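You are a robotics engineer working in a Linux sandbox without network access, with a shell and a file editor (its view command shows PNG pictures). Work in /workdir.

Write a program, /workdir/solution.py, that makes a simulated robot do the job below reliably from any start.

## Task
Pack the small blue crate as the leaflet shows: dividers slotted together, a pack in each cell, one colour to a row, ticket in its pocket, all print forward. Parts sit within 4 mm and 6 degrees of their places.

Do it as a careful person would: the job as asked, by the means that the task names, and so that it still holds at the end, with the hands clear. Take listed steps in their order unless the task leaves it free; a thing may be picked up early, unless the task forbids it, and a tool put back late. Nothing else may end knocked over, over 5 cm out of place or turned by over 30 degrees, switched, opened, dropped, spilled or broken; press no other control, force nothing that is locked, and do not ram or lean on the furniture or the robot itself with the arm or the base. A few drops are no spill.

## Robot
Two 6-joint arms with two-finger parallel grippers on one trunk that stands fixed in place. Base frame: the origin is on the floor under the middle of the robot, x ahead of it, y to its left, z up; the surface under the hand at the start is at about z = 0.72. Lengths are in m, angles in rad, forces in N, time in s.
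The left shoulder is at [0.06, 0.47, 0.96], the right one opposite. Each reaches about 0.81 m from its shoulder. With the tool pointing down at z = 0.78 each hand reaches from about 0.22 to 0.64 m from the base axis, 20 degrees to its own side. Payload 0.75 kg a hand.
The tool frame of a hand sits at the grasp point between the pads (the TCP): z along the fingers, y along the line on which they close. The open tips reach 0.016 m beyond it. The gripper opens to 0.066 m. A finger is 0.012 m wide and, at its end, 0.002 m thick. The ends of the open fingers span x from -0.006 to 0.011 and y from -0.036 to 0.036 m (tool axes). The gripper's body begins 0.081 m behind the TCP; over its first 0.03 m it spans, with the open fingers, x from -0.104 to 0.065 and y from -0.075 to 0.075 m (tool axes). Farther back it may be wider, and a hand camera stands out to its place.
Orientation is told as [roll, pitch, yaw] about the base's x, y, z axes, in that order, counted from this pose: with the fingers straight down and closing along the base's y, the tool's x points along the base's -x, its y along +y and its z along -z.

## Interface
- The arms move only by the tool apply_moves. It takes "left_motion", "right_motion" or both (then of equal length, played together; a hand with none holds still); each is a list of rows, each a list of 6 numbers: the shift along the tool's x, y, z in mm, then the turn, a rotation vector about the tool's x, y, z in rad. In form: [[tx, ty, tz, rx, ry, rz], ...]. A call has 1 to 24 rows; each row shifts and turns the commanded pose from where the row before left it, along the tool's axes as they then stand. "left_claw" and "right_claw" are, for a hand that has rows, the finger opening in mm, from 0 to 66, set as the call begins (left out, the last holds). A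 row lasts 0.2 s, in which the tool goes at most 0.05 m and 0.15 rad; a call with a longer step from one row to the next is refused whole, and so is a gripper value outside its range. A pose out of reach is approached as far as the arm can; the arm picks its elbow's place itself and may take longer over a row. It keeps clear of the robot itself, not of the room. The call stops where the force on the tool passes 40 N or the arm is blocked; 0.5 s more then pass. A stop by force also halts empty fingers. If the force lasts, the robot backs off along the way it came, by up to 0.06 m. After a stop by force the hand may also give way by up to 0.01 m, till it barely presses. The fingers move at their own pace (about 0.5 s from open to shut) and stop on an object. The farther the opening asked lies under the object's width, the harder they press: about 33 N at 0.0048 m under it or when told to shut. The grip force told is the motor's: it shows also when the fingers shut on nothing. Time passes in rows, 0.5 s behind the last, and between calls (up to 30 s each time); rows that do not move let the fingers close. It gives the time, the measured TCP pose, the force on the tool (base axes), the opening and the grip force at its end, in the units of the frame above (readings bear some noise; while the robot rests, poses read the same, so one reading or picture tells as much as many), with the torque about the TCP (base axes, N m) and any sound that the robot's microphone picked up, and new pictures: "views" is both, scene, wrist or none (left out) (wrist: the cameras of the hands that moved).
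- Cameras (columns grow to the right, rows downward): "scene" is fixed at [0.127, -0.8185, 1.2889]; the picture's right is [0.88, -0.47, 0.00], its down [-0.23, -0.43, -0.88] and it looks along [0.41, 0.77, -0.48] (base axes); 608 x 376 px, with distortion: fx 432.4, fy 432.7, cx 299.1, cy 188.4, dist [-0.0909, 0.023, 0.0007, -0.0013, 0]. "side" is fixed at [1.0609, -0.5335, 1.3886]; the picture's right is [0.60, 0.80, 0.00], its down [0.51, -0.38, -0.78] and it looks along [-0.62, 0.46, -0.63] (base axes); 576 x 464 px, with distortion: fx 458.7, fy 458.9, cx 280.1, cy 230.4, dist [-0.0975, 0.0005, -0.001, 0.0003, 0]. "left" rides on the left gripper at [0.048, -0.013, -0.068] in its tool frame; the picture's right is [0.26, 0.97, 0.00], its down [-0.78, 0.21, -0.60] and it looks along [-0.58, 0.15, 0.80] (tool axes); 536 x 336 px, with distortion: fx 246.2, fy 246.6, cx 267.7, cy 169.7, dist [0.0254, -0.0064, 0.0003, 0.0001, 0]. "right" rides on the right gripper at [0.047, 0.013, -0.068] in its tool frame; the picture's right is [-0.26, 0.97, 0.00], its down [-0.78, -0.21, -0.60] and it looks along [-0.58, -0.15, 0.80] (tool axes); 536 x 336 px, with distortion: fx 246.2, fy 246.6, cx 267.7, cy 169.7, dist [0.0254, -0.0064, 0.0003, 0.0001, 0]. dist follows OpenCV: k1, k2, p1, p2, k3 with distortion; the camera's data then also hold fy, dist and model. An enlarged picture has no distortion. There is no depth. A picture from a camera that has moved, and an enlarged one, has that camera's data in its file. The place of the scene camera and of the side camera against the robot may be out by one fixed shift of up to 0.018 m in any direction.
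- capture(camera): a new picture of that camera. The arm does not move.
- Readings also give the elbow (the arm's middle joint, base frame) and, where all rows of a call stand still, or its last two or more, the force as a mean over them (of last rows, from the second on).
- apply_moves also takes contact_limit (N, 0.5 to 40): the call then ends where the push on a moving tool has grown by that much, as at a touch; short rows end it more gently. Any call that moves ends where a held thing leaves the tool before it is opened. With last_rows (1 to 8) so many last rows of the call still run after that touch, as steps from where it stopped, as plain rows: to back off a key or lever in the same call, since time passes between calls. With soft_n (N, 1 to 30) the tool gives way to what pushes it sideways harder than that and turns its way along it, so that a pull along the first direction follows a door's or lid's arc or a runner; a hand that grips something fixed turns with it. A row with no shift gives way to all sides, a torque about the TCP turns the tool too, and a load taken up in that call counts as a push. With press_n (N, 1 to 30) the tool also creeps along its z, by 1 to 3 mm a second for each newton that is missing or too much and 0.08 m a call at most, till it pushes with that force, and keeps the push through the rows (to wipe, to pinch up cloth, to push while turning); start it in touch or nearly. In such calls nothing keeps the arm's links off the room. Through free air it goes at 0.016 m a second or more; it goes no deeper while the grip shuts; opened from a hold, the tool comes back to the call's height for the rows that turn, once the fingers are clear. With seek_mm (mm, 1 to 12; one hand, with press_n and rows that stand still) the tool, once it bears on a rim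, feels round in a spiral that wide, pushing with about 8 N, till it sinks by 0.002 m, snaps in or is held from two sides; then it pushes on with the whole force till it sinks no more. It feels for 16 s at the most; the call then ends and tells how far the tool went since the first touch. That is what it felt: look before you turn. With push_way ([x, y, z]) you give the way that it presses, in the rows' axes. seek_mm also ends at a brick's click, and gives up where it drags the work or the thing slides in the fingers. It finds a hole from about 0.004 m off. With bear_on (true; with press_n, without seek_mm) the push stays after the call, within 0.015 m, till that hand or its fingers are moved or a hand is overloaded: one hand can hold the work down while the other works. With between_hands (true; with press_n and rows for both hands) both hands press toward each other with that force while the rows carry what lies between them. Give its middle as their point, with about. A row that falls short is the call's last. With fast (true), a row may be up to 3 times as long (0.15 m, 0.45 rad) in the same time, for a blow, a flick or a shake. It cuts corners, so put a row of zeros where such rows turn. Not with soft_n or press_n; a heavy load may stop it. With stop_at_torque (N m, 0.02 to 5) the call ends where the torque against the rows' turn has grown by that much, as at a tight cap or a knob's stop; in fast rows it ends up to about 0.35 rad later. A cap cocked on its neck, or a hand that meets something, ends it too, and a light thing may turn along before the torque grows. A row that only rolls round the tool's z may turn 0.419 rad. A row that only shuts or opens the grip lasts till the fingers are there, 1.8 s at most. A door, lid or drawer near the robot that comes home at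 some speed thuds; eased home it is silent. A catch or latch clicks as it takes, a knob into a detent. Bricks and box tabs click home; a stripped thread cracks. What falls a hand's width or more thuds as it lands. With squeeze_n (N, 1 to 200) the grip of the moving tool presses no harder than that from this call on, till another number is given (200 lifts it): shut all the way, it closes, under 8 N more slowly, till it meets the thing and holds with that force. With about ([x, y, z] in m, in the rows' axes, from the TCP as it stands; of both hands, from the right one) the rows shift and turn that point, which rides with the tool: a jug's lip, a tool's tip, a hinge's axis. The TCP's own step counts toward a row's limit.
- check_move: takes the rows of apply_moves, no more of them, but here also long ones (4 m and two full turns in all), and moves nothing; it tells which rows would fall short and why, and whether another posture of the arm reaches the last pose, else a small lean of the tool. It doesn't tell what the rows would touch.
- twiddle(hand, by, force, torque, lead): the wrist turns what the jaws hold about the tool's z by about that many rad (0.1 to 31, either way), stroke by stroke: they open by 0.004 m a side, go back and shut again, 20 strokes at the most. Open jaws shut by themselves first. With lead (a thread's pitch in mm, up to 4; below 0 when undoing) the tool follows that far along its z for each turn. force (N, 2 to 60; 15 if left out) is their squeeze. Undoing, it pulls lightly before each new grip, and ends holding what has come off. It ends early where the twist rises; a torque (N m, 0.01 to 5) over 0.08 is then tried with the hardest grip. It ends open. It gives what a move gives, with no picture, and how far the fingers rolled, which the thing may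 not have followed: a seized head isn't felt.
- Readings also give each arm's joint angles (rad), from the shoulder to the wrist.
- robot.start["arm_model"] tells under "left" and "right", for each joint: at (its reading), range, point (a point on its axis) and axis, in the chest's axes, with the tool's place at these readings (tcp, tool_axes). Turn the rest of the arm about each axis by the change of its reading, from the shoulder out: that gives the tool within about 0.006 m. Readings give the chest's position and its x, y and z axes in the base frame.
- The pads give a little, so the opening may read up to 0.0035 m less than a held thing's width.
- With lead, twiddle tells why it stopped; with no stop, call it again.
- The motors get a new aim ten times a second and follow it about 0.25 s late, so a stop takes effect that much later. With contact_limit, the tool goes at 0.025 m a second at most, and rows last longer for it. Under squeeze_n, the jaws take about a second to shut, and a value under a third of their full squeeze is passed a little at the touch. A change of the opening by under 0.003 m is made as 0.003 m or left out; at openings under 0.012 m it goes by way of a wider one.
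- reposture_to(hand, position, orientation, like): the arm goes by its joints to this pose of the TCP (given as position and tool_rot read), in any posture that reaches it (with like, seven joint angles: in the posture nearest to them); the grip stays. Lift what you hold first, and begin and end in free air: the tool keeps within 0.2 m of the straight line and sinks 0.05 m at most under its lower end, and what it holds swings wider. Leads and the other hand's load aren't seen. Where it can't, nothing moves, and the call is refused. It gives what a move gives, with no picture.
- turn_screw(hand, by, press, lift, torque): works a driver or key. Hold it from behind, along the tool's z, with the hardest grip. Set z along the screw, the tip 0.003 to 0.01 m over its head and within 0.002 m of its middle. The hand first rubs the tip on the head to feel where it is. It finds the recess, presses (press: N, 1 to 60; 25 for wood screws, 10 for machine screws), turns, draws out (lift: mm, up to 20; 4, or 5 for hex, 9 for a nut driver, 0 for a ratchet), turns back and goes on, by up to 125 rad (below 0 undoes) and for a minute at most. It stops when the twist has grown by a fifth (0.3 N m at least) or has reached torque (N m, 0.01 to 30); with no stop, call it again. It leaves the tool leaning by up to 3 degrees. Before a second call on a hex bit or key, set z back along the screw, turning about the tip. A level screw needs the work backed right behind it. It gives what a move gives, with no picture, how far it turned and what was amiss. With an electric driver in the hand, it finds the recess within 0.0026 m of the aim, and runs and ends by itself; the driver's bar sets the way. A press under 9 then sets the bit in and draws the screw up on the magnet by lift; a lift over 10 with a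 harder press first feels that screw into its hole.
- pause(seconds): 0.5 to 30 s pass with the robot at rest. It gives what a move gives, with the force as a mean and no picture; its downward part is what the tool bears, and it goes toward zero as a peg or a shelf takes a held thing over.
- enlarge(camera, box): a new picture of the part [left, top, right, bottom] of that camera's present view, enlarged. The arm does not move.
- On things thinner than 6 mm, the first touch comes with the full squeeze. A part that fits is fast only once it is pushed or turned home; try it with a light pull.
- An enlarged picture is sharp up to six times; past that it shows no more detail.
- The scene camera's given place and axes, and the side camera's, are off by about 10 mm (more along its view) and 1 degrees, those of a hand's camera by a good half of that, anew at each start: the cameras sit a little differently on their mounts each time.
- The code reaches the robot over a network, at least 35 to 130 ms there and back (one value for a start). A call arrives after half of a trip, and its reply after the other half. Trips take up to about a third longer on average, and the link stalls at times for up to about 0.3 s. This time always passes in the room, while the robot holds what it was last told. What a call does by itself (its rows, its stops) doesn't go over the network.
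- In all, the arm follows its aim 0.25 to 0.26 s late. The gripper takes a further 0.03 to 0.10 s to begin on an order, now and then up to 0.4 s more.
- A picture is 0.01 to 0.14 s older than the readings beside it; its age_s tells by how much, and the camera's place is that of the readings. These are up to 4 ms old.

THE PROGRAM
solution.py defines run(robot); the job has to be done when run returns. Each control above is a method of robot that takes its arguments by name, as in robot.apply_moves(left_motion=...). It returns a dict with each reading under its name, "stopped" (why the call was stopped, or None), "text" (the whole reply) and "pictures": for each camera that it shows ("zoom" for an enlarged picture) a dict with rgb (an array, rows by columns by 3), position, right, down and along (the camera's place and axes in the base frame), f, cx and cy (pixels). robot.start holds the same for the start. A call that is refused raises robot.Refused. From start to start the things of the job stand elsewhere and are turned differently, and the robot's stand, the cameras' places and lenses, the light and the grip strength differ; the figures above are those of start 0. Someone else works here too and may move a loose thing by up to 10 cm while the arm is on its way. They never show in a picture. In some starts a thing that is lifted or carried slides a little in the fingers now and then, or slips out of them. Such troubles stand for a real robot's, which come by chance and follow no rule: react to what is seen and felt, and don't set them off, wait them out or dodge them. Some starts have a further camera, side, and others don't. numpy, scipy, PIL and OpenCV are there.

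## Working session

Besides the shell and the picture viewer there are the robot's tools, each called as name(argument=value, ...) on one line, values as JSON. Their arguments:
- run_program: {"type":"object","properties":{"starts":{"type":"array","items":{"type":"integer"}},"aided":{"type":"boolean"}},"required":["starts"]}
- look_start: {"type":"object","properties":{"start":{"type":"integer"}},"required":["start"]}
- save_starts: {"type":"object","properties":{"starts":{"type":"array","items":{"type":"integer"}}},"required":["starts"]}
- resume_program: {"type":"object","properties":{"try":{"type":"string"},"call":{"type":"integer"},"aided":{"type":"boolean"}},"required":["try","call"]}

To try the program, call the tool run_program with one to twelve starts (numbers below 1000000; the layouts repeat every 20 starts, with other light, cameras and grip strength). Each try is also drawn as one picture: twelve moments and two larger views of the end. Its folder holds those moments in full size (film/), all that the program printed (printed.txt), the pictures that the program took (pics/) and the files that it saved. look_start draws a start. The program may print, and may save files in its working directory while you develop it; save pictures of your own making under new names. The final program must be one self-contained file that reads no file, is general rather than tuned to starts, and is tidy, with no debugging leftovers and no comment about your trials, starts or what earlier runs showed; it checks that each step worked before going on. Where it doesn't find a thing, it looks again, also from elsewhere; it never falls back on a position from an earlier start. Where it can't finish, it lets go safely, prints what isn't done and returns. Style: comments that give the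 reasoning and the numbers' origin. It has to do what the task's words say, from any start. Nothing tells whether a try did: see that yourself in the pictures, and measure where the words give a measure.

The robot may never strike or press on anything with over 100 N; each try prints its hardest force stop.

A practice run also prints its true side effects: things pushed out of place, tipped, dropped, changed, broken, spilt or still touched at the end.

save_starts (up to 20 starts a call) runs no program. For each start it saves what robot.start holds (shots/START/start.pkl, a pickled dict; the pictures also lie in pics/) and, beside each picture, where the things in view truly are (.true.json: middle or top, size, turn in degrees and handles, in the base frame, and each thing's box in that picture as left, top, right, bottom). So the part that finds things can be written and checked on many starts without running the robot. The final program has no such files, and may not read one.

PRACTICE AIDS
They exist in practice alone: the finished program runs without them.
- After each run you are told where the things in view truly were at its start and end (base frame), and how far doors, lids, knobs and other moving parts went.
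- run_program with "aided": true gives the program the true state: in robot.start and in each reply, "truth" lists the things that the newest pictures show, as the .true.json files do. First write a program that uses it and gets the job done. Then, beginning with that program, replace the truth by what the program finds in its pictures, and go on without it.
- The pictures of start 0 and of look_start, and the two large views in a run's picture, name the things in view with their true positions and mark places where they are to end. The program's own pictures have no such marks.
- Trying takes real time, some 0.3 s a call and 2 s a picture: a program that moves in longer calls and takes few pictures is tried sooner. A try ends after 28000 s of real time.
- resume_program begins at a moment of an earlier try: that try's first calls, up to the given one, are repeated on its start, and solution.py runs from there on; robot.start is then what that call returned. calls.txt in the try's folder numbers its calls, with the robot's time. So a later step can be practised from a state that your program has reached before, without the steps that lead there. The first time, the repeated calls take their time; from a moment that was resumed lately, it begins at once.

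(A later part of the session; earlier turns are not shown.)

View /workdir/v/a.png

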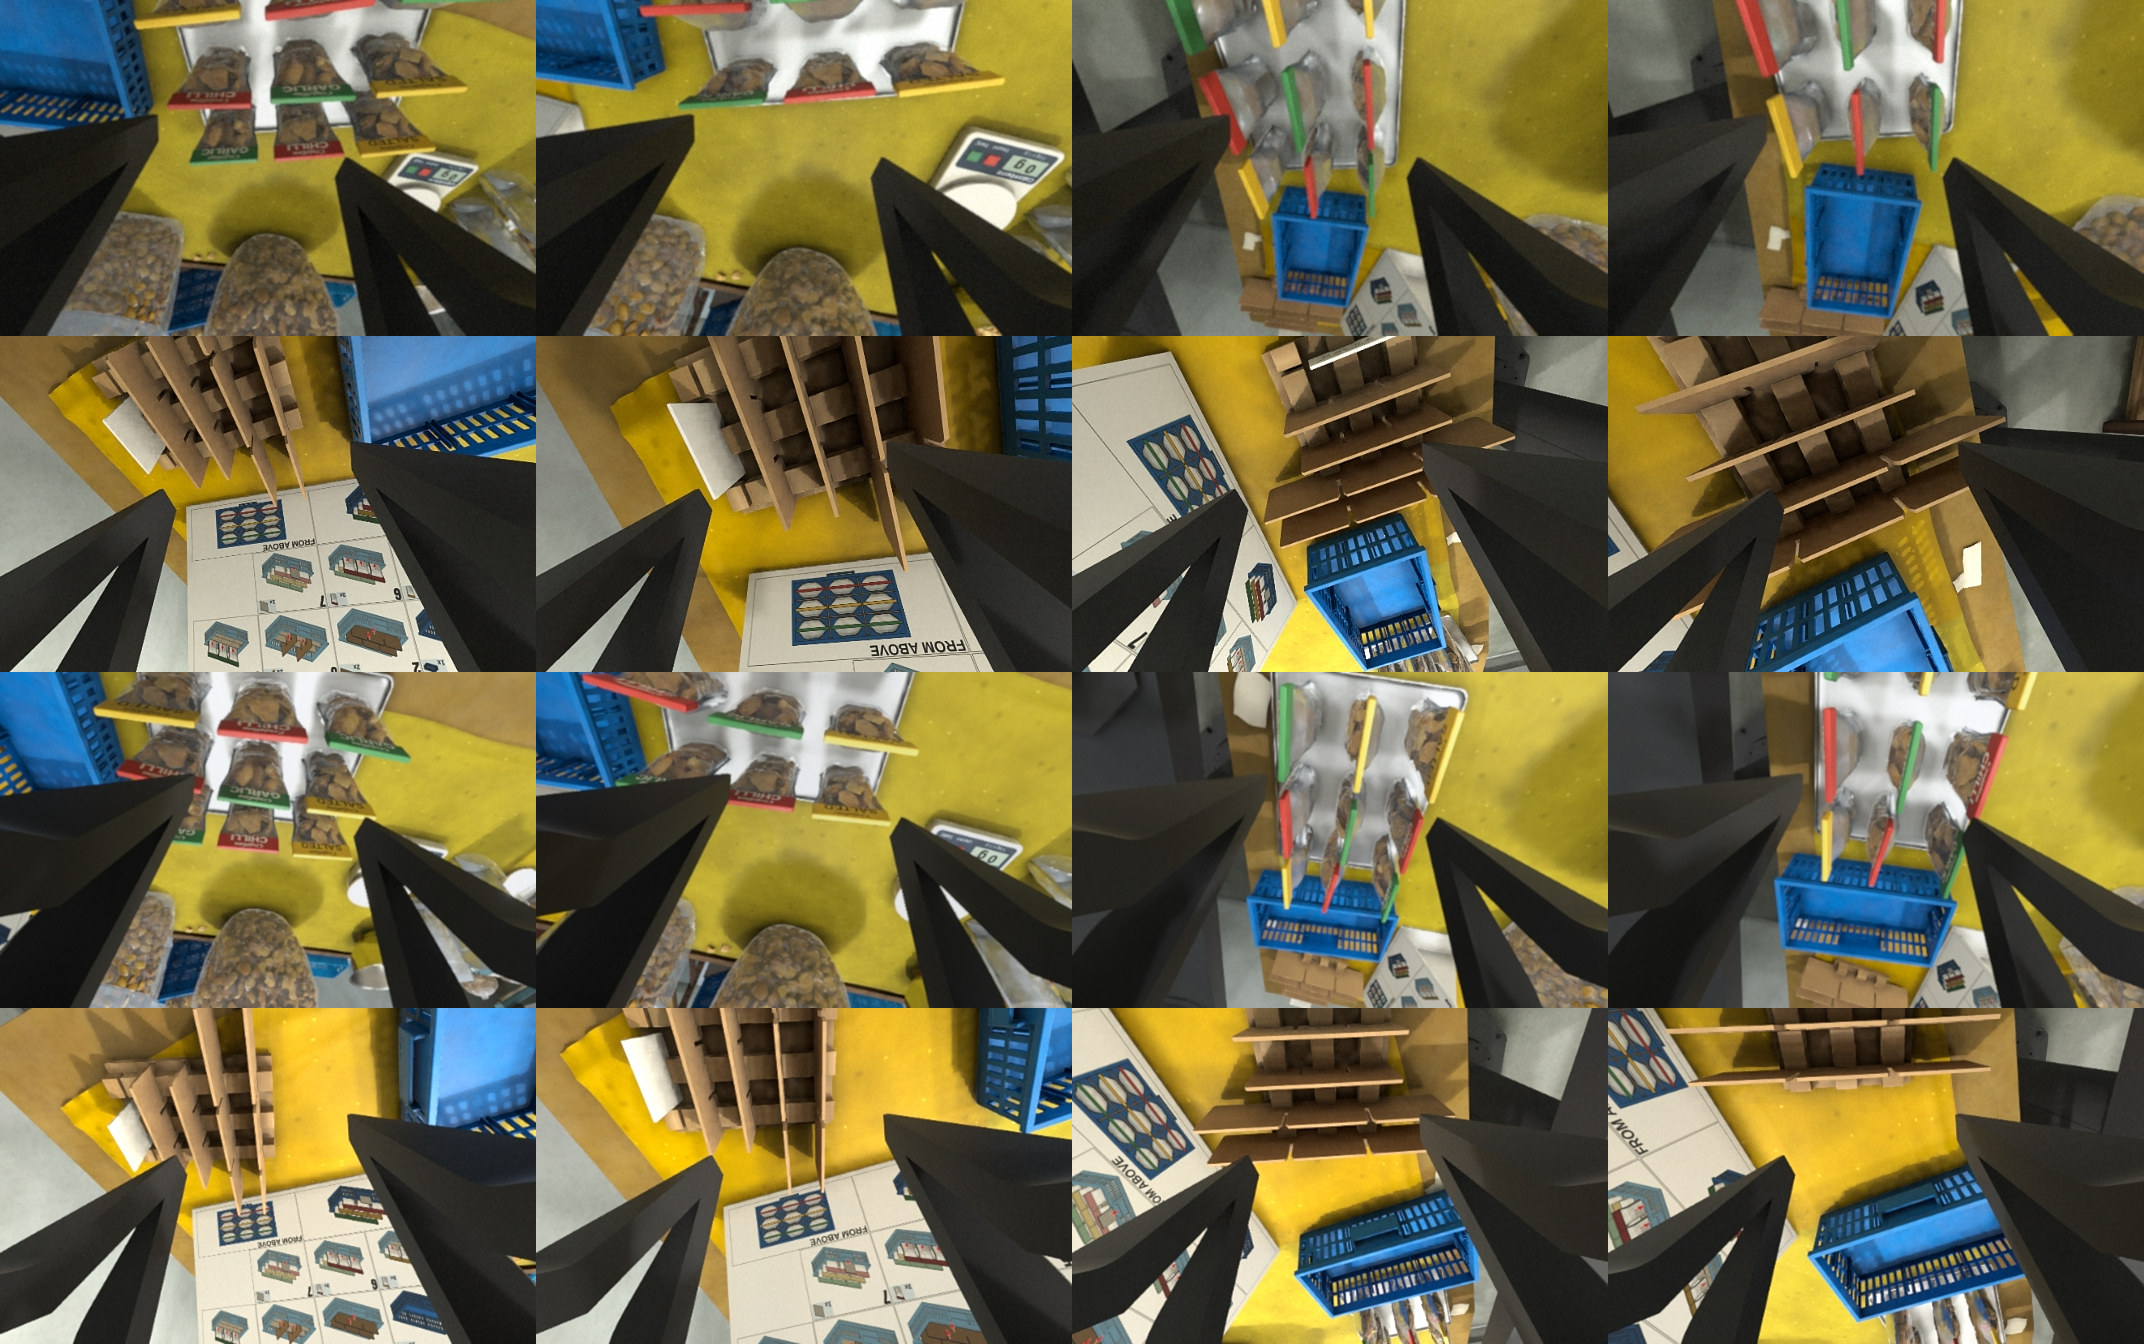

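```bash
cd /workdir && ls && wc -l src/* exp/* tools/* && cat src/10_geometry.py src/20_arm.py
```

```text
exp
pics
runs
shots
solution.py
src
start0
tools
v
       78 src/10_geometry.py
      212 src/20_arm.py
      260 src/30_vision.py
       50 src/40_things.py
      147 src/50_eyes.py
       74 exp/base.py
       40 exp/debug.py
       26 exp/e1.py
       29 exp/e2.py
       35 exp/e3.py
        9 exp/e4.py
       17 exp/e5.py
       34 exp/e6.py
       12 exp/e7.py
       45 tools/common.py
       30 tools/cp.pkl
        9 tools/ed.py
       19 tools/f1.py
        9 tools/f2.py
       14 tools/f3.py
       58 tools/lib.py
        0 tools/m1.pkl
       12 tools/m1.py
       12 tools/m10.py
        9 tools/m11.py
       15 tools/m2.py
       20 tools/m3.py
        9 tools/m4.py
   557369 tools/m5.pkl
       26 tools/m5.py
       30 tools/m6.py
       13 tools/m7.py
      364 tools/m8.pkl
       17 tools/m8.py
       35 tools/m9.py
       12 tools/mont.py
      144 tools/proto.py
       27 tools/reach.py
       12 tools/sheet.py
       81 tools/survey.pkl
       21 tools/t1.py
       10 tools/t2.py
       14 tools/t3.py
       11 tools/t4.py
       12 tools/t5.py
       17 tools/t6.py
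       12 tools/tab.py
   559511 total
import collections
import functools
import itertools

import cv2
import numpy as np
from scipy.optimize import least_squares

MM = 0.001
DEG = np.pi / 180


# ---------------------------------------------------------------------------
# Poses: 4 x 4 matrices; a small change of pose is [shift, rotation vector]
# ---------------------------------------------------------------------------

def rotation(vector):
    return cv2.Rodrigues(np.asarray(vector, float).reshape(3, 1))[0]


def rotation_vector(matrix):
    axis = np.array([matrix[2, 1] - matrix[1, 2], matrix[0, 2] - matrix[2, 0], matrix[1, 0] - matrix[0, 1]]) / 2
    sine, cosine = np.linalg.norm(axis), (np.trace(matrix) - 1) / 2
    if cosine < -0.9:
        return cv2.Rodrigues(np.ascontiguousarray(matrix))[0].ravel()
    return axis if sine < 1e-12 else axis * np.arctan2(sine, cosine) / sine


def frame(position=(0, 0, 0), turn=(0, 0, 0)):
    pose = np.eye(4)
    pose[:3, :3] = turn if np.ndim(turn) == 2 else rotation(turn)
    pose[:3, 3] = position
    return pose


def twist(change):
    return frame(change[:3], change[3:6])


def untwist(pose):
    return np.r_[pose[:3, 3], rotation_vector(pose[:3, :3])]


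def inverse(pose):
    return frame(-pose[:3, :3].T @ pose[:3, 3], pose[:3, :3].T)


def apply(pose, points):
    return np.asarray(points) @ pose[:3, :3].T + pose[:3, 3]


def unit(vectors):
    return vectors / (np.linalg.norm(vectors, axis=-1, keepdims=True) + 1e-12)


def yaw_of(pose):
    return np.arctan2(pose[1, 0], pose[0, 0])


def wrap(angle):
    return (angle + np.pi) % (2 * np.pi) - np.pi


def upright(x, y, z, yaw):
    return frame([x, y, z], [0, 0, yaw])


HALF_TURN = np.diag([-1.0, -1, 1, 1])


def facing_like(pose, other):
    """Of a pose and its half turn, the one that is nearer to another."""
    return pose if pose[:3, 0] @ other[:3, 0] > 0 else pose @ HALF_TURN


def raised(pose, height):
    return frame([0, 0, height]) @ pose


# ---------------------------------------------------------------------------
# Arms
# ---------------------------------------------------------------------------

DOWN = np.diag([-1.0, 1, -1, 1])    # the tool's axes with the fingers straight down
JOINTS = [0, 1, 3, 4, 5, 6]         # the third entry of the robot's joint lists is no joint
ROWS_PER_CALL, ROW_SHIFT, ROW_TURN = 24, 0.049, 0.148       # just inside the robot's limits
FAST, SLOW, CREEP = 40 * MM, 12 * MM, 3 * MM                # length of a row

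# How far an arm may differ from its readings (one standard deviation): the joints' zeros (rad), their give under
# the hand's weight (rad for a metre of lever), the camera's seat on the hand and the arm's on the trunk (m, rad).
ARM_DOUBT = np.array([[0.04] * 6, [0.08] * 6, [0.006] * 3 + [0.008] * 3, [0.002] * 3 + [0.004] * 3])


class Trouble(Exception):
    """A step did not work."""


class Stopped(Trouble):
    """The robot cut a move short."""


class Link:
    """The robot and its newest readings."""

    def __init__(self, robot):
        self.robot, self.readings = robot, dict(robot.start)

    def call(self, name, **arguments):
        reply = getattr(self.robot, name)(**arguments)
        self.readings.update(reply)
        return reply


def told_pose(picture):
    left, _, right = np.linalg.svd(np.column_stack([picture["right"], picture["down"], picture["along"]]))
    return frame(picture["position"], left @ right)


class Arm:
    """One arm: its kinematics, its calibration, and moves that allow for the friction of its joints.

    Angles are those of a right arm; the left one counts its waist and its two rolls the other way round.
    """

    def __init__(self, link, side):
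        start = link.robot.start
        model = start["arm_model"][side]
        points, axes = np.array(model["point"]), np.array(model["axis"])
        upper = points[3] - points[1]
        self.link, self.side = link, side
        self.shoulder = points[1] + start["chest position"]
        self.outward = np.sign(self.shoulder[1])
        self.upper, self.fore = np.linalg.norm(upper), np.linalg.norm(points[5] - points[3])
        self.hand = np.linalg.norm(model["tcp"] - points[5])
        self.crank = np.arctan2(np.cross([0, 0, 1], upper) @ axes[1], upper[2]) - model["at"][1]
        signs = np.where([1, 0, 0, 1, 0, 1], -self.outward, 1)
        self.limits = np.sort(np.array(model["range"])[JOINTS] * signs[:, None]) + [0.05, -0.05]
        # A nearly straight elbow or wrist can't be steered, and a forearm rolled on its back would swing round.
        self.limits[2, 0], self.limits[3], self.limits[4, 0] = self.crank + 0.26, (-1.5, 1.5), 0.25
        self.mount = inverse(self.read_pose()) @ told_pose(start["pictures"][side])
        # The hands are sent straight down at the start; what is read beyond that is sag.
        self.command = frame(start[side + "_position"], np.round(self.read_pose()[:3, :3]))
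        self.errors = np.zeros_like(ARM_DOUBT)
        self.lead_errors = np.zeros((2, 6))

    def forward(self, q):
        """The tool's pose at these joint angles, as the motors reckon it."""
        upper = rotation([0, 0, q[0]]) @ rotation([0, q[1] + self.crank, 0])
        fore = upper @ rotation([0, q[2] - self.crank, 0])
        hand = fore @ rotation([0, 0, q[3]]) @ rotation([0, q[4], 0]) @ rotation([0, 0, q[5]])
        return frame(self.shoulder + self.upper * upper[:, 2] + self.fore * fore[:, 2] + self.hand * hand[:, 2], hand)

    def backward(self, poses):
        """The joint angles for one such pose or an array of them; the arm is straight where they are too far."""
        reach = poses[..., :3, 3] - self.hand * poses[..., :3, 2] - self.shoulder
        span = np.clip(np.linalg.norm(reach, axis=-1), 0.05, self.upper + self.fore - 1e-6)
        heading, slope = np.arctan2(reach[..., 1], reach[..., 0]), np.arccos(unit(reach)[..., 2])
        upper = slope - np.arccos((self.upper ** 2 + span ** 2 - self.fore ** 2) / (2 * self.upper * span))
        fore = slope + np.arccos((self.fore ** 2 + span ** 2 - self.upper ** 2) / (2 * self.fore * span))
        x, y, z = (poses[..., row, :3] for row in range(3))
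        cos, sin = np.cos(heading)[..., None], np.sin(heading)[..., None]
        x, y = cos * x + sin * y, cos * y - sin * x
        cos, sin = np.cos(fore)[..., None], np.sin(fore)[..., None]
        x, z = cos * x - sin * z, cos * z + sin * x
        return np.stack([heading, upper - self.crank, fore - upper + self.crank, np.arctan2(y[..., 2], x[..., 2]),
                         np.arccos(np.clip(z[..., 2], -1, 1)), np.arctan2(z[..., 1], -z[..., 0])], -1)

    def levers(self, q):
        """The lever of the hand's weight about each joint; the weight acts about 0.08 m beyond the wrist."""
        fore = q[1] + q[2]
        ahead = 0.08 * (np.sin(fore) * np.cos(q[4]) + np.cos(fore) * np.sin(q[4]) * np.cos(q[3]))
        elbow = self.fore * np.sin(fore) + ahead
        return np.array([0, self.upper * np.sin(q[1] + self.crank) + elbow, elbow,
                         -0.08 * np.sin(fore) * np.sin(q[4]) * np.sin(q[3]),
                         0.08 * (np.cos(fore) * np.sin(q[4]) + np.sin(fore) * np.cos(q[4]) * np.cos(q[3])), 0])

    def seat(self, errors):
        return frame(self.shoulder) @ twist(errors[3]) @ frame(-self.shoulder)

    def tool_at(self, q, errors):
        return self.seat(errors) @ self.forward(q + errors[0] + errors[1] * self.levers(q))

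    def camera_at(self, q, errors):
        return self.tool_at(q, errors) @ self.mount @ twist(errors[2])

    def angles_for(self, pose):
        """The readings at which the tool truly has this pose."""
        q = self.backward(inverse(self.seat(self.errors)) @ pose) - self.errors[0]
        return q - self.errors[1] * self.levers(q - self.errors[1] * self.levers(q))

    def reaches(self, poses, reserve=0.14):
        """Whether these true poses leave every joint that much room (rad) for corrections."""
        stretched = self.levers([0, 0.6, 0.8, 0, 1.7, 0])
        q = self.backward(inverse(self.seat(self.errors)) @ poses) - self.errors[0] - self.errors[1] * stretched
        return ((q > self.limits[:, 0] + reserve) & (q < self.limits[:, 1] - reserve)).all(-1)

    def read_pose(self):
        roll, pitch, yaw = self.link.readings[self.side + "_tool_rot"]
        turn = rotation([0, 0, yaw]) @ rotation([0, pitch, 0]) @ rotation([roll, 0, 0])
        return frame(self.link.readings[self.side + "_position"], turn) @ DOWN

    def angles(self):
        return self.backward(self.read_pose())

    def tool(self):
        return self.tool_at(self.angles(), self.errors)

    def camera(self):
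        return self.camera_at(self.angles(), self.errors)

    def opening(self):
        return self.link.readings[self.side + "_grip_width"]

    def looking(self, eye, target, yaw):
        """The tool's pose, near this yaw, with the camera at the eye and the target in view above the fingers."""
        ray = rotation([0, 0, yaw]) @ DOWN[:3, :3] @ self.mount[:3, :3] @ unit(np.array([0, -0.24, 1]))
        sight = unit(target - eye)
        turn = rotation(unit(np.cross(ray, sight)) * np.arccos(np.clip(ray @ sight, -1, 1)))
        turn = turn @ rotation([0, 0, yaw]) @ DOWN[:3, :3]
        return frame(eye - turn @ self.mount[:3, 3], turn)

    def lead(self, q, direction):
        """How far the command has to be ahead of joints that move up (1) or down (-1), or hold still (0).

        The figures come from stepping each joint to and fro; the shoulder's grow with the arm's lever.
        What they miss is learnt from every move.
        """
        lever = self.levers(q)[1]
        sag = np.array([0, -0.045 * (lever - 0.3), 0, 0, -0.008, 0])
        friction = np.array([0.003, 0.009 + 0.025 * lever, 0.006, 0.003, 0.005, 0.003])
        up = (1 + direction) / 2
        return sag + friction * direction + (1 - up) * self.lead_errors[0] + up * self.lead_errors[1]

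    def send(self, commands, opening=None):
        """Take the commanded pose through these poses."""
        rows = []
        for goal in commands:
            change = untwist(inverse(self.command) @ goal)
            count = int(max(np.linalg.norm(change[:3]) / ROW_SHIFT, np.linalg.norm(change[3:]) / ROW_TURN)) + 1
            for to_go in range(count, 0, -1):
                change = untwist(inverse(self.command) @ goal) / to_go
                rows.append([*map(float, change[:3] / MM), *map(float, change[3:])])
                self.command = self.command @ twist(change)
        fingers = {} if opening is None else {self.side + "_claw": opening}
        for first in range(0, len(rows), ROWS_PER_CALL):
            motion = {self.side + "_motion": rows[first:first + ROWS_PER_CALL]}
            reply = self.link.call("apply_moves", **motion, **fingers)
            if reply["stopped"] or "out of reach" in reply["text"]:
                self.command = self.read_pose()
                raise Stopped(f"the {self.side} arm was stopped: {reply['stopped'] or 'out of reach'}")

    def follow(self, path, free=True):
        """Take the joints through these angles, and leave them at rest in the middle of their friction."""
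        path = np.clip(path, *self.limits.T)
        last, direction, commands = self.angles(), np.zeros(6), []
        for q in path:
            moving = abs(q - last) > 0.0007         # under this, the readings' own steps decide
            direction, last = np.where(moving, np.sign(q - last), direction), np.where(moving, q, last)
            commands.append(self.forward(q + self.lead(q, direction)))
        self.send(commands + commands[-1:] * 4 + [self.forward(path[-1] + self.lead(path[-1], np.zeros(6)))])
        if free:
            miss = np.clip(path[-1] - self.angles(), -0.02, 0.02)
            self.lead_errors += miss * (0.25 * abs(direction) + 0.3 * np.array([direction < 0, direction > 0]))

    def slide(self, goal, row=SLOW, free=True):
        """Move the tool straight to a true pose."""
        start = self.tool()
        change = untwist(inverse(start) @ goal)
        count = int(max(np.linalg.norm(change[:3]), np.linalg.norm(change[3:]) * ROW_SHIFT / ROW_TURN) / row) + 1
        self.follow([self.angles_for(start @ twist(change * k / count)) for k in range(1, count + 1)], free)

    def travel(self, goal):
        """Move the wrist straight across, and turn the tool about the vertical the way that its roll allows."""
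        start = self.tool()
        whole = goal[:3, :3] @ start[:3, :3].T
        waist, *_, roll = self.angles_for(goal) - self.angles()
        yaw = waist - roll + wrap(np.arctan2(whole[1, 0] - whole[0, 1], whole[0, 0] + whole[1, 1]) - waist + roll)
        lean = rotation_vector(rotation([0, 0, -yaw]) @ whole)
        first, last = (apply(pose, [0, 0, -self.hand]) for pose in (start, goal))
        turning = np.hypot(yaw, np.linalg.norm(lean))
        count = int(max(np.linalg.norm(last - first), turning * ROW_SHIFT / ROW_TURN) / FAST) + 1
        path = []
        for part in np.arange(1, count + 1) / count:
            turn = rotation([0, 0, yaw * part]) @ rotation(lean * part) @ start[:3, :3]
            path.append(self.angles_for(frame(first + (last - first) * part + self.hand * turn[:, 2], turn)))
        self.follow(path)

    def set_fingers(self, opening):
        self.send([self.command] * 4, opening)
```

```bash
cd /workdir && cat src/30_vision.py src/40_things.py
```

```text
# ---------------------------------------------------------------------------
# Vision: things are unions of boxes, found and measured by their edges
# ---------------------------------------------------------------------------

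def box(x, y, z, radius=0):
    """A box between these bounds (mm), its edges rounded by the radius."""
    return [min(x), min(y), min(z), max(x), max(y), max(z), radius]


class Shape:
    """A union of boxes, with points spaced along its edges and a test for its colour."""

    def __init__(self, boxes, is_own=None, spacing=5):
        self.boxes, self.is_own = np.array(boxes, float) * MM, is_own
        rows, axes = [], np.eye(3)
        for bounds in self.boxes:
            middle, half = (bounds[3:6] + bounds[:3]) / 2, (bounds[3:6] - bounds[:3]) / 2 - bounds[6]
            for axis, one, two in itertools.product(range(3), (-1, 1), (-1, 1)):
                along, first, second = axes[axis], one * axes[axis - 2], two * axes[axis - 1]
                count = max(1, round(2 * half[axis] / (spacing * MM)))
                rows += [np.r_[middle + half * (first + second + along * ((2 * k + 1) / count - 1)),
                               along, first, second, bounds[6]] for k in range(count)]
        rows = np.array(rows)
        corners = rows[:, :3] + rows[:, 12:] * (rows[:, 6:9] + rows[:, 9:12])
        # Where another box adjoins, there is no edge.
        buried = [self.contains(corners + 0.35 * MM * (one * rows[:, 6:9] + two * rows[:, 9:12]))
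                  for one, two in ((1, -1), (-1, 1), (1, 1))]
        self.edges = rows[~np.any(buried, 0)]

    def contains(self, points, margin=0):
        points = points[..., None, :]
        return ((points > self.boxes[:, :3] - margin) & (points < self.boxes[:, 3:6] + margin)).all(-1).any(-1)

    def first_hit(self, eye, points):
        """Where the rays from the eye through the points first meet the shape; 1 is at the point itself."""
        rays = points - eye
        per_metre = (1 / np.where(abs(rays) < 1e-9, 1e-9, rays)).astype(np.float32)
        inset = 0.3 * self.boxes[:, 6:] + 0.05 * MM
        low = (self.boxes[:, :3] + inset - eye).astype(np.float32)
        high = (self.boxes[:, 3:6] - inset - eye).astype(np.float32)
        enter = np.zeros((len(points), len(low)), np.float32)
        leave = np.full_like(enter, np.inf)
        for axis in range(3):
            one, two = per_metre[:, axis, None] * low[:, axis], per_metre[:, axis, None] * high[:, axis]
            enter, leave = np.maximum(enter, np.minimum(one, two)), np.minimum(leave, np.maximum(one, two))
        return np.where(enter < leave, enter, np.inf).min(1)


class View:
    """A picture and the pose of its camera in the base frame."""

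    def __init__(self, camera, picture, pose):
        self.camera, self.picture, self.pose = camera, picture, pose
        self.rgb = np.asarray(picture["rgb"], np.float32)
        self.size = np.array(self.rgb.shape[1::-1])
        self.focal = np.array([picture["f"], picture.get("fy", picture["f"])])
        self.centre = np.array([picture["cx"], picture["cy"]]) - 0.5     # told from the first pixel's corner
        self.distortion = np.array(picture.get("dist", np.zeros(5)), float)

    def repainted(self, rgb):
        return View(self.camera, dict(self.picture, rgb=rgb), self.pose)

    def project(self, points):
        local = apply(inverse(self.pose), points)
        x, y = np.moveaxis(np.clip(local[..., :2] / np.maximum(local[..., 2:], MM), -1.6, 1.6), -1, 0)
        k1, k2, p1, p2, k3 = self.distortion
        r = x * x + y * y
        gain = 1 + r * (k1 + r * (k2 + r * k3))
        return self.centre + self.focal * np.stack([x * gain + 2 * p1 * x * y + p2 * (r + 2 * x * x),
                                                    y * gain + p1 * (r + 2 * y * y) + 2 * p2 * x * y], -1)

    def shows(self, points):
        pixels = self.project(points)
        return (self.depth(points) > 0.02) & ((pixels > 3) & (pixels < self.size - 4)).all(-1)

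    def depth(self, points):
        return (points - self.pose[:3, 3]) @ self.pose[:3, 2]

    def on_level(self, pixels, height):
        """Where the rays through these pixels come down to that height."""
        flat = cv2.undistortPoints(((pixels - self.centre) / self.focal)[:, None], np.eye(3), self.distortion)[:, 0]
        rays = np.c_[flat, np.ones(len(flat))] @ self.pose[:3, :3].T
        return self.pose[:2, 3] + rays[:, :2] * (height - self.pose[2, 3]) / np.minimum(rays[:, 2:], -0.01)

    def colours(self, pixels):
        pixels = np.asarray(pixels, np.float32)
        if not pixels.size:
            return np.zeros(pixels.shape[:-1] + (3,), np.float32)
        grid = pixels.reshape(len(pixels), -1, 2)
        return cv2.remap(self.rgb, grid, None, cv2.INTER_CUBIC, borderMode=cv2.BORDER_REPLICATE).reshape(
            pixels.shape[:-1] + (3,))

    def outlines(self):
        """All edges of the picture, once for each side: pixel, outward normal, colours inside and outside."""
        smooth = cv2.GaussianBlur(self.rgb, (0, 0), 0.7)
        dx, dy = (cv2.Scharr(smooth, -1, *order, scale=1 / 32) for order in ((1, 0), (0, 1)))
        strength = np.sqrt((dx * dx + dy * dy).sum(2))
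        angle = np.arctan2(cv2.GaussianBlur((2 * dx * dy).sum(2), (0, 0), 1.3),
                           cv2.GaussianBlur((dx * dx - dy * dy).sum(2), (0, 0), 1.3)) / 2
        normals = np.dstack([np.cos(angle), np.sin(angle)])
        pixels = np.dstack(np.meshgrid(*map(np.arange, self.size))).astype(np.float32)
        before, after = (cv2.remap(strength, pixels + side * normals, None, cv2.INTER_LINEAR) for side in (-1, 1))
        crest = (strength > 0.6 * LEAST_CONTRAST) & (strength >= before) & (strength > after)
        one, two = (cv2.remap(smooth, pixels + side * normals, None, cv2.INTER_LINEAR)[crest] for side in (-1.5, 1.5))
        shift = ((after - before) / (2 * (2 * strength - before - after) + 1e-6))[crest, None]
        pixels, normals = pixels[crest] + shift * normals[crest], normals[crest]
        return np.r_[pixels, pixels], np.r_[normals, -normals], np.r_[one, two], np.r_[two, one]


LEAST_CONTRAST = 6      # grey levels a pixel; the cameras' grain stays under this

Edges = collections.namedtuple("Edges", "points slopes offsets width floor view")
Fit = collections.namedtuple("Fit", "pose share count covariance edges matched")


def is_robot(colours):
    """The arms and fingers are a dark grey."""
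    brightest = colours.max(-1)
    return (brightest < 80) & (brightest - colours.min(-1) < 8 + 0.2 * brightest)


def visible_edges(view, shape, pose, others, outline_only):
    """The shape's edge points that this camera should see, with their direction and outward normal."""
    eye = apply(inverse(pose), view.pose[:3, 3])
    rows = shape.edges[view.shows(apply(pose, shape.edges[:, :3]))]
    middles, along, first, second, radius = np.split(rows, [3, 6, 9, 12], 1)
    sight = eye - middles
    one, two = (sight * first).sum(1), (sight * second).sum(1)
    outline = (one > 0) != (two > 0)
    # The light comes from above, so a top face stands out from the side face below it.
    crease = ((first + second)[:, 2] > 0.5) & (np.minimum(one, two) > 0.15 * np.hypot(one, two))
    normals = unit(np.cross(sight, along))
    normals *= np.sign(np.where(outline, (normals * (first + second)).sum(1), -normals[:, 2]))[:, None]
    bulge = np.where(outline[:, None], normals, unit(first + second))
    keep = outline | (crease & (not outline_only))
    points, along, normals, bulge, radius, outline = (
        part[keep] for part in (middles + bulge * radius, along, normals, bulge, radius, outline))

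    depth = view.depth(apply(pose, points))
    aside = normals * 2 * depth[:, None] / view.focal[0]
    behind = shape.first_hit(eye, points + aside + 0.3 * radius * normals)
    keep = shape.first_hit(eye, points + bulge * (0.3 * radius + 0.1 * MM)) > 1 - 0.3 * MM / depth
    keep &= np.isinf(behind) if outline_only else (behind > 1 + MM / depth) | ~outline
    for other, other_pose in others:
        into = inverse(other_pose) @ pose
        for side in (-1, 1):
            keep &= other.first_hit(apply(into, eye), apply(into, points + side * aside)) > 1
    return points[keep], along[keep], normals[keep], outline[keep], np.isinf(behind[keep])


def find_edges(view, shape, pose, reach, others=(), outline_only=False):
    """For each visible edge point, the offsets (pixels) of the three nearest edges in the picture that could be it."""
    points, along, normals, outline, free = visible_edges(view, shape, pose, others, outline_only)
    pixels = view.project(apply(pose, points))
    tangents = unit(view.project(apply(pose, points + 0.1 * MM * along)) - pixels)
    across = tangents[:, ::-1] * [1, -1]
    scale = ((view.project(apply(pose, points + 0.1 * MM * normals)) - pixels) * across).sum(1) / (0.1 * MM)
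    across, scale = across * np.sign(scale)[:, None], abs(scale)
    width = np.clip(reach * scale, 2, 40)
    span = np.ceil(width.max(initial=2)) + 2
    steps = np.arange(-span, span + 0.1, 0.5)
    line = pixels[:, None] + steps[:, None] * across[:, None]
    left, middle, right = (view.colours(line + shift * tangents[:, None]) for shift in (-1.2, 0, 1.2))
    profile = (left + middle + right) / 3
    change = np.linalg.norm(profile[:, 2:] - profile[:, :-2], axis=2)
    before, here, after = change[:, 2:-4], change[:, 3:-3], change[:, 4:-2]
    inside, outside = profile[:, :-8], profile[:, 8:]
    good = (here >= before) & (here > after) & (here > LEAST_CONTRAST) & (abs(steps[4:-4]) <= width[:, None])
    good &= np.linalg.norm(right - left, axis=2)[:, 4:-4] < 0.9 * here + 4       # it runs the way it should
    good &= shape.is_own(inside, outside, outline[:, None], free[:, None])
    good &= here > 0.3 * (here * good).max(1, keepdims=True, initial=0)
    offsets = np.where(good, steps[4:-4] + 0.25 * (after - before) / np.maximum(2 * here - before - after, 1e-6), 1e3)
    offsets = np.take_along_axis(offsets, np.argsort(abs(offsets), 1)[:, :3], 1)
    keep = ~is_robot(inside[:, len(steps) // 2 - 4])
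    slopes = np.c_[normals, np.cross(points, normals)] * scale[:, None]
    floor = np.hypot(0.5, 0.2 * MM * scale)         # the pictures' and the models' own inexactness
    return Edges(points[keep], slopes[keep], offsets[keep], width[keep], floor[keep], np.full(keep.sum(), view))


def nearest_miss(shifts, offsets):
    misses = shifts[..., None] - offsets
    return np.take_along_axis(misses, abs(misses).argmin(-1)[..., None], -1)[..., 0]


def fit(views, shape, pose, spread, reaches, others=(), outline_only=False):
    """Move the shape from this pose until its edges lie on those of the pictures.

    The columns of spread are the changes of pose that are to be expected (one standard deviation each, in the
    shape's axes); reaches tell how far from each edge to search (mm), round by round.
    """
    freedoms = spread.shape[1]
    moved, information = np.zeros(freedoms), np.eye(freedoms)
    for number, reach in enumerate(reaches):
        found = [find_edges(view, shape, pose, reach * MM, others, outline_only) for view in views]
        edges = Edges(*map(np.concatenate, zip(*found)))
        slopes, step, narrowing = edges.slopes @ spread, np.zeros(freedoms), (2, 3, 4, 6, 8)
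        if number == 0 and len(slopes):
            # Neighbouring edges look alike, so begin with the best of many guesses, not with the nearest edges.
            random = np.random.default_rng(0)
            guesses = random.normal(size=(2000, freedoms)) * np.linspace(0, 1.5, 2000)[:, None]
            some = random.permutation(len(slopes))[:250]
            misses = nearest_miss(guesses @ slopes[some].T, edges.offsets[some]) / (edges.width[some] / 4)
            step, narrowing = guesses[(2 / (1 + misses ** 2)).sum(1).argmax()], (4, 4, 5, 6, 8)
        for part in narrowing:
            scatter = np.maximum(edges.width / part, edges.floor)
            misses = nearest_miss(slopes @ step, edges.offsets)
            # Neighbouring points err together, so four of them count as one.
            weights = 0.25 / (scatter * (1 + (misses / scatter) ** 2)) ** 2
            information = np.eye(freedoms) + slopes.T @ (slopes * weights[:, None])
            step = step - np.linalg.solve(information, moved + step + slopes.T @ (weights * misses))
        moved, pose = moved + step, pose @ twist(spread @ step)
    matched = abs(nearest_miss(slopes @ step, edges.offsets)) < 2 * edges.floor
    covariance = spread @ np.linalg.inv(information) @ spread.T
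    return Fit(pose, matched.sum() / max(len(matched), 1), matched.sum(), covariance, edges, matched)


def spread_about(pivot, shifts, turns):
    """A spread of shifts (mm) along and turns (degrees) about the axes of a pivot, given in the shape's frame."""
    axes = pivot[:3, :3]
    columns = np.block([[axes, np.cross(pivot[:3, 3], axes.T).T], [np.zeros((3, 3)), axes]])
    return columns * np.r_[np.broadcast_to(shifts, 3) * MM, np.broadcast_to(turns, 3) * DEG]


def search_upright(views, is_own, lines, middle, radius, cell, count):
    """The likeliest places (x, y, yaw up to a half turn) of an upright thing within a radius of the middle.

    lines are its level edges: (height, direction of the outward normal in quarter turns, distance from the
    thing's middle, length). Every edge of the pictures votes for the places at which it would be one of these.
    """
    votes = {}
    for number, view in enumerate(views):
        pixels, normals, inside, outside = view.outlines
        own = is_own(inside, outside, True, True) | is_own(inside, outside, False, False)
        for height in {line[0] for line in lines} if own.any() else ():
            places = view.on_level(pixels[own], height)
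            tangents = unit(view.on_level(pixels[own] + normals[own, ::-1] * [-1, 1], height) - places)
            near = np.linalg.norm(places - middle, axis=1) < radius
            votes[number, height] = (places[near] - middle) @ [1, 1j], (tangents[near] @ [1, 1j]) * 1j
    size = 2 * int(radius / cell) + 3
    best, best_yaw = np.zeros((size, size), np.float32), np.zeros((size, size))
    for yaw in np.arange(0, np.pi, 2 * cell / max(line[3] for line in lines)):
        score, turn = np.zeros((size, size), np.float32), np.exp(1j * yaw)
        for (_, level), (places, normals) in votes.items():
            for height, quarter, distance, length in lines:
                if height == level:
                    facing = (normals / (turn * 1j ** quarter)).real > np.cos(10 * DEG)
                    spots = (places[facing] / turn - distance * 1j ** quarter) / cell
                    marks = np.zeros_like(score)
                    marks[np.rint(spots.imag).astype(int).clip(-(size // 2), size // 2) + size // 2,
                          np.rint(spots.real).astype(int).clip(-(size // 2), size // 2) + size // 2] = 1
                    score += cv2.blur(marks, (round(length / cell) | 1, 1)[::1 if quarter % 2 else -1]) * length
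        back = cv2.getRotationMatrix2D((size // 2, size // 2), -yaw / DEG, 1)
        score = cv2.warpAffine(cv2.GaussianBlur(score, (0, 0), 0.8), back, (size, size))
        best, best_yaw = np.maximum(best, score), np.where(score > best, yaw, best_yaw)
    peaks = np.argwhere((best == cv2.dilate(best, np.ones((int(0.03 / cell) | 1,) * 2))) & (best > 0))
    peaks = peaks[np.argsort(-best[tuple(peaks.T)])[:count]]
    return [(*(middle + (peak[::-1] - size // 2) * cell), best_yaw[tuple(peak)]) for peak in peaks]


# ---------------------------------------------------------------------------
# The things of the job; sizes in mm, measured on enlarged pictures of them
# ---------------------------------------------------------------------------

TABLE = 0.72
BOTH = (-1, 1)


def is_blue(colours):
    return colours[..., 2] - colours[..., 0] > 0.2 * (colours[..., 2] + colours[..., 0]) + 6


def lighter(inside, outside):
    return inside.sum(-1) > 1.15 * outside.sum(-1)


def crate_edge(inside, outside, outline, free):
    """Whether these colours could lie inside and outside an edge of the crate.

    The edge is an outline or else a crease; it is free where no part of the crate lies behind it.
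    """
    return is_blue(inside) & np.where(
        outline, np.where(free, ~is_blue(outside), True), is_blue(outside) & lighter(inside, outside))


def crate_boxes():
    """The crate's origin is under its middle, x along it, and the pocket (its front) faces -y."""
    boxes = [box((-138, 138), (-76.5, 76.5), (0, 5)), box((-42.4, 42.4), (-80, -85), (26, 82)),
             box((-40, 40), (-93.4, -90.4), (30, 62), 1)]
    for side in BOTH:
        long_wall, short_wall = (side * 76.5, side * 80), (side * 138, side * 141.5)
        for band in ((0, 18), (41, 47), (70, 82)):
            boxes += [box((-141.5, 141.5), long_wall, band), box(short_wall, (-76.5, 76.5), band)]
        boxes += [box((k * 13.9 - 2.75, k * 13.9 + 2.75), long_wall, (18, 70)) for k in range(-10, 11)]
        boxes += [box(short_wall, (k * 15.5 - 2.75, k * 15.5 + 2.75), (18, 70)) for k in range(-5, 6)]
        boxes += [box((-146, 146), (side * 76.5, side * 84.5), (79.5, 88), 0.9),
                  box((side * 138, side * 146), (-84.5, 84.5), (79.5, 88), 0.9),
                  box((side * 36.5, side * 40), (-84.5, -93.4), (30, 71), 1)]
        for groove, rib in itertools.product(BOTH, BOTH):
            boxes += [box((groove * 46 + rib * 2.3, groove * 46 + rib * 5.3), (side * 76.5, side * 71.5), (5, 66), 1),
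                      box((side * 138, side * 133), (groove * 25.5 + rib * 2.3, groove * 25.5 + rib * 5.3), (5, 66), 1)]
    return boxes


CRATE = Shape(crate_boxes(), crate_edge)
CRATE_HULL = Shape([box((-146, 146), (-84.5, 84.5), (79.5, 88), 0.9), box((-141.5, 141.5), (-80, 80), (0, 81))],
                   crate_edge)
CRATE_LINES = [(TABLE + height * MM, quarter, halves[quarter % 2] * MM, 2 * halves[1 - quarter % 2] * MM)
               for height, halves in ((88, (146, 84.5)), (0, (141.5, 80))) for quarter in range(4)]
```

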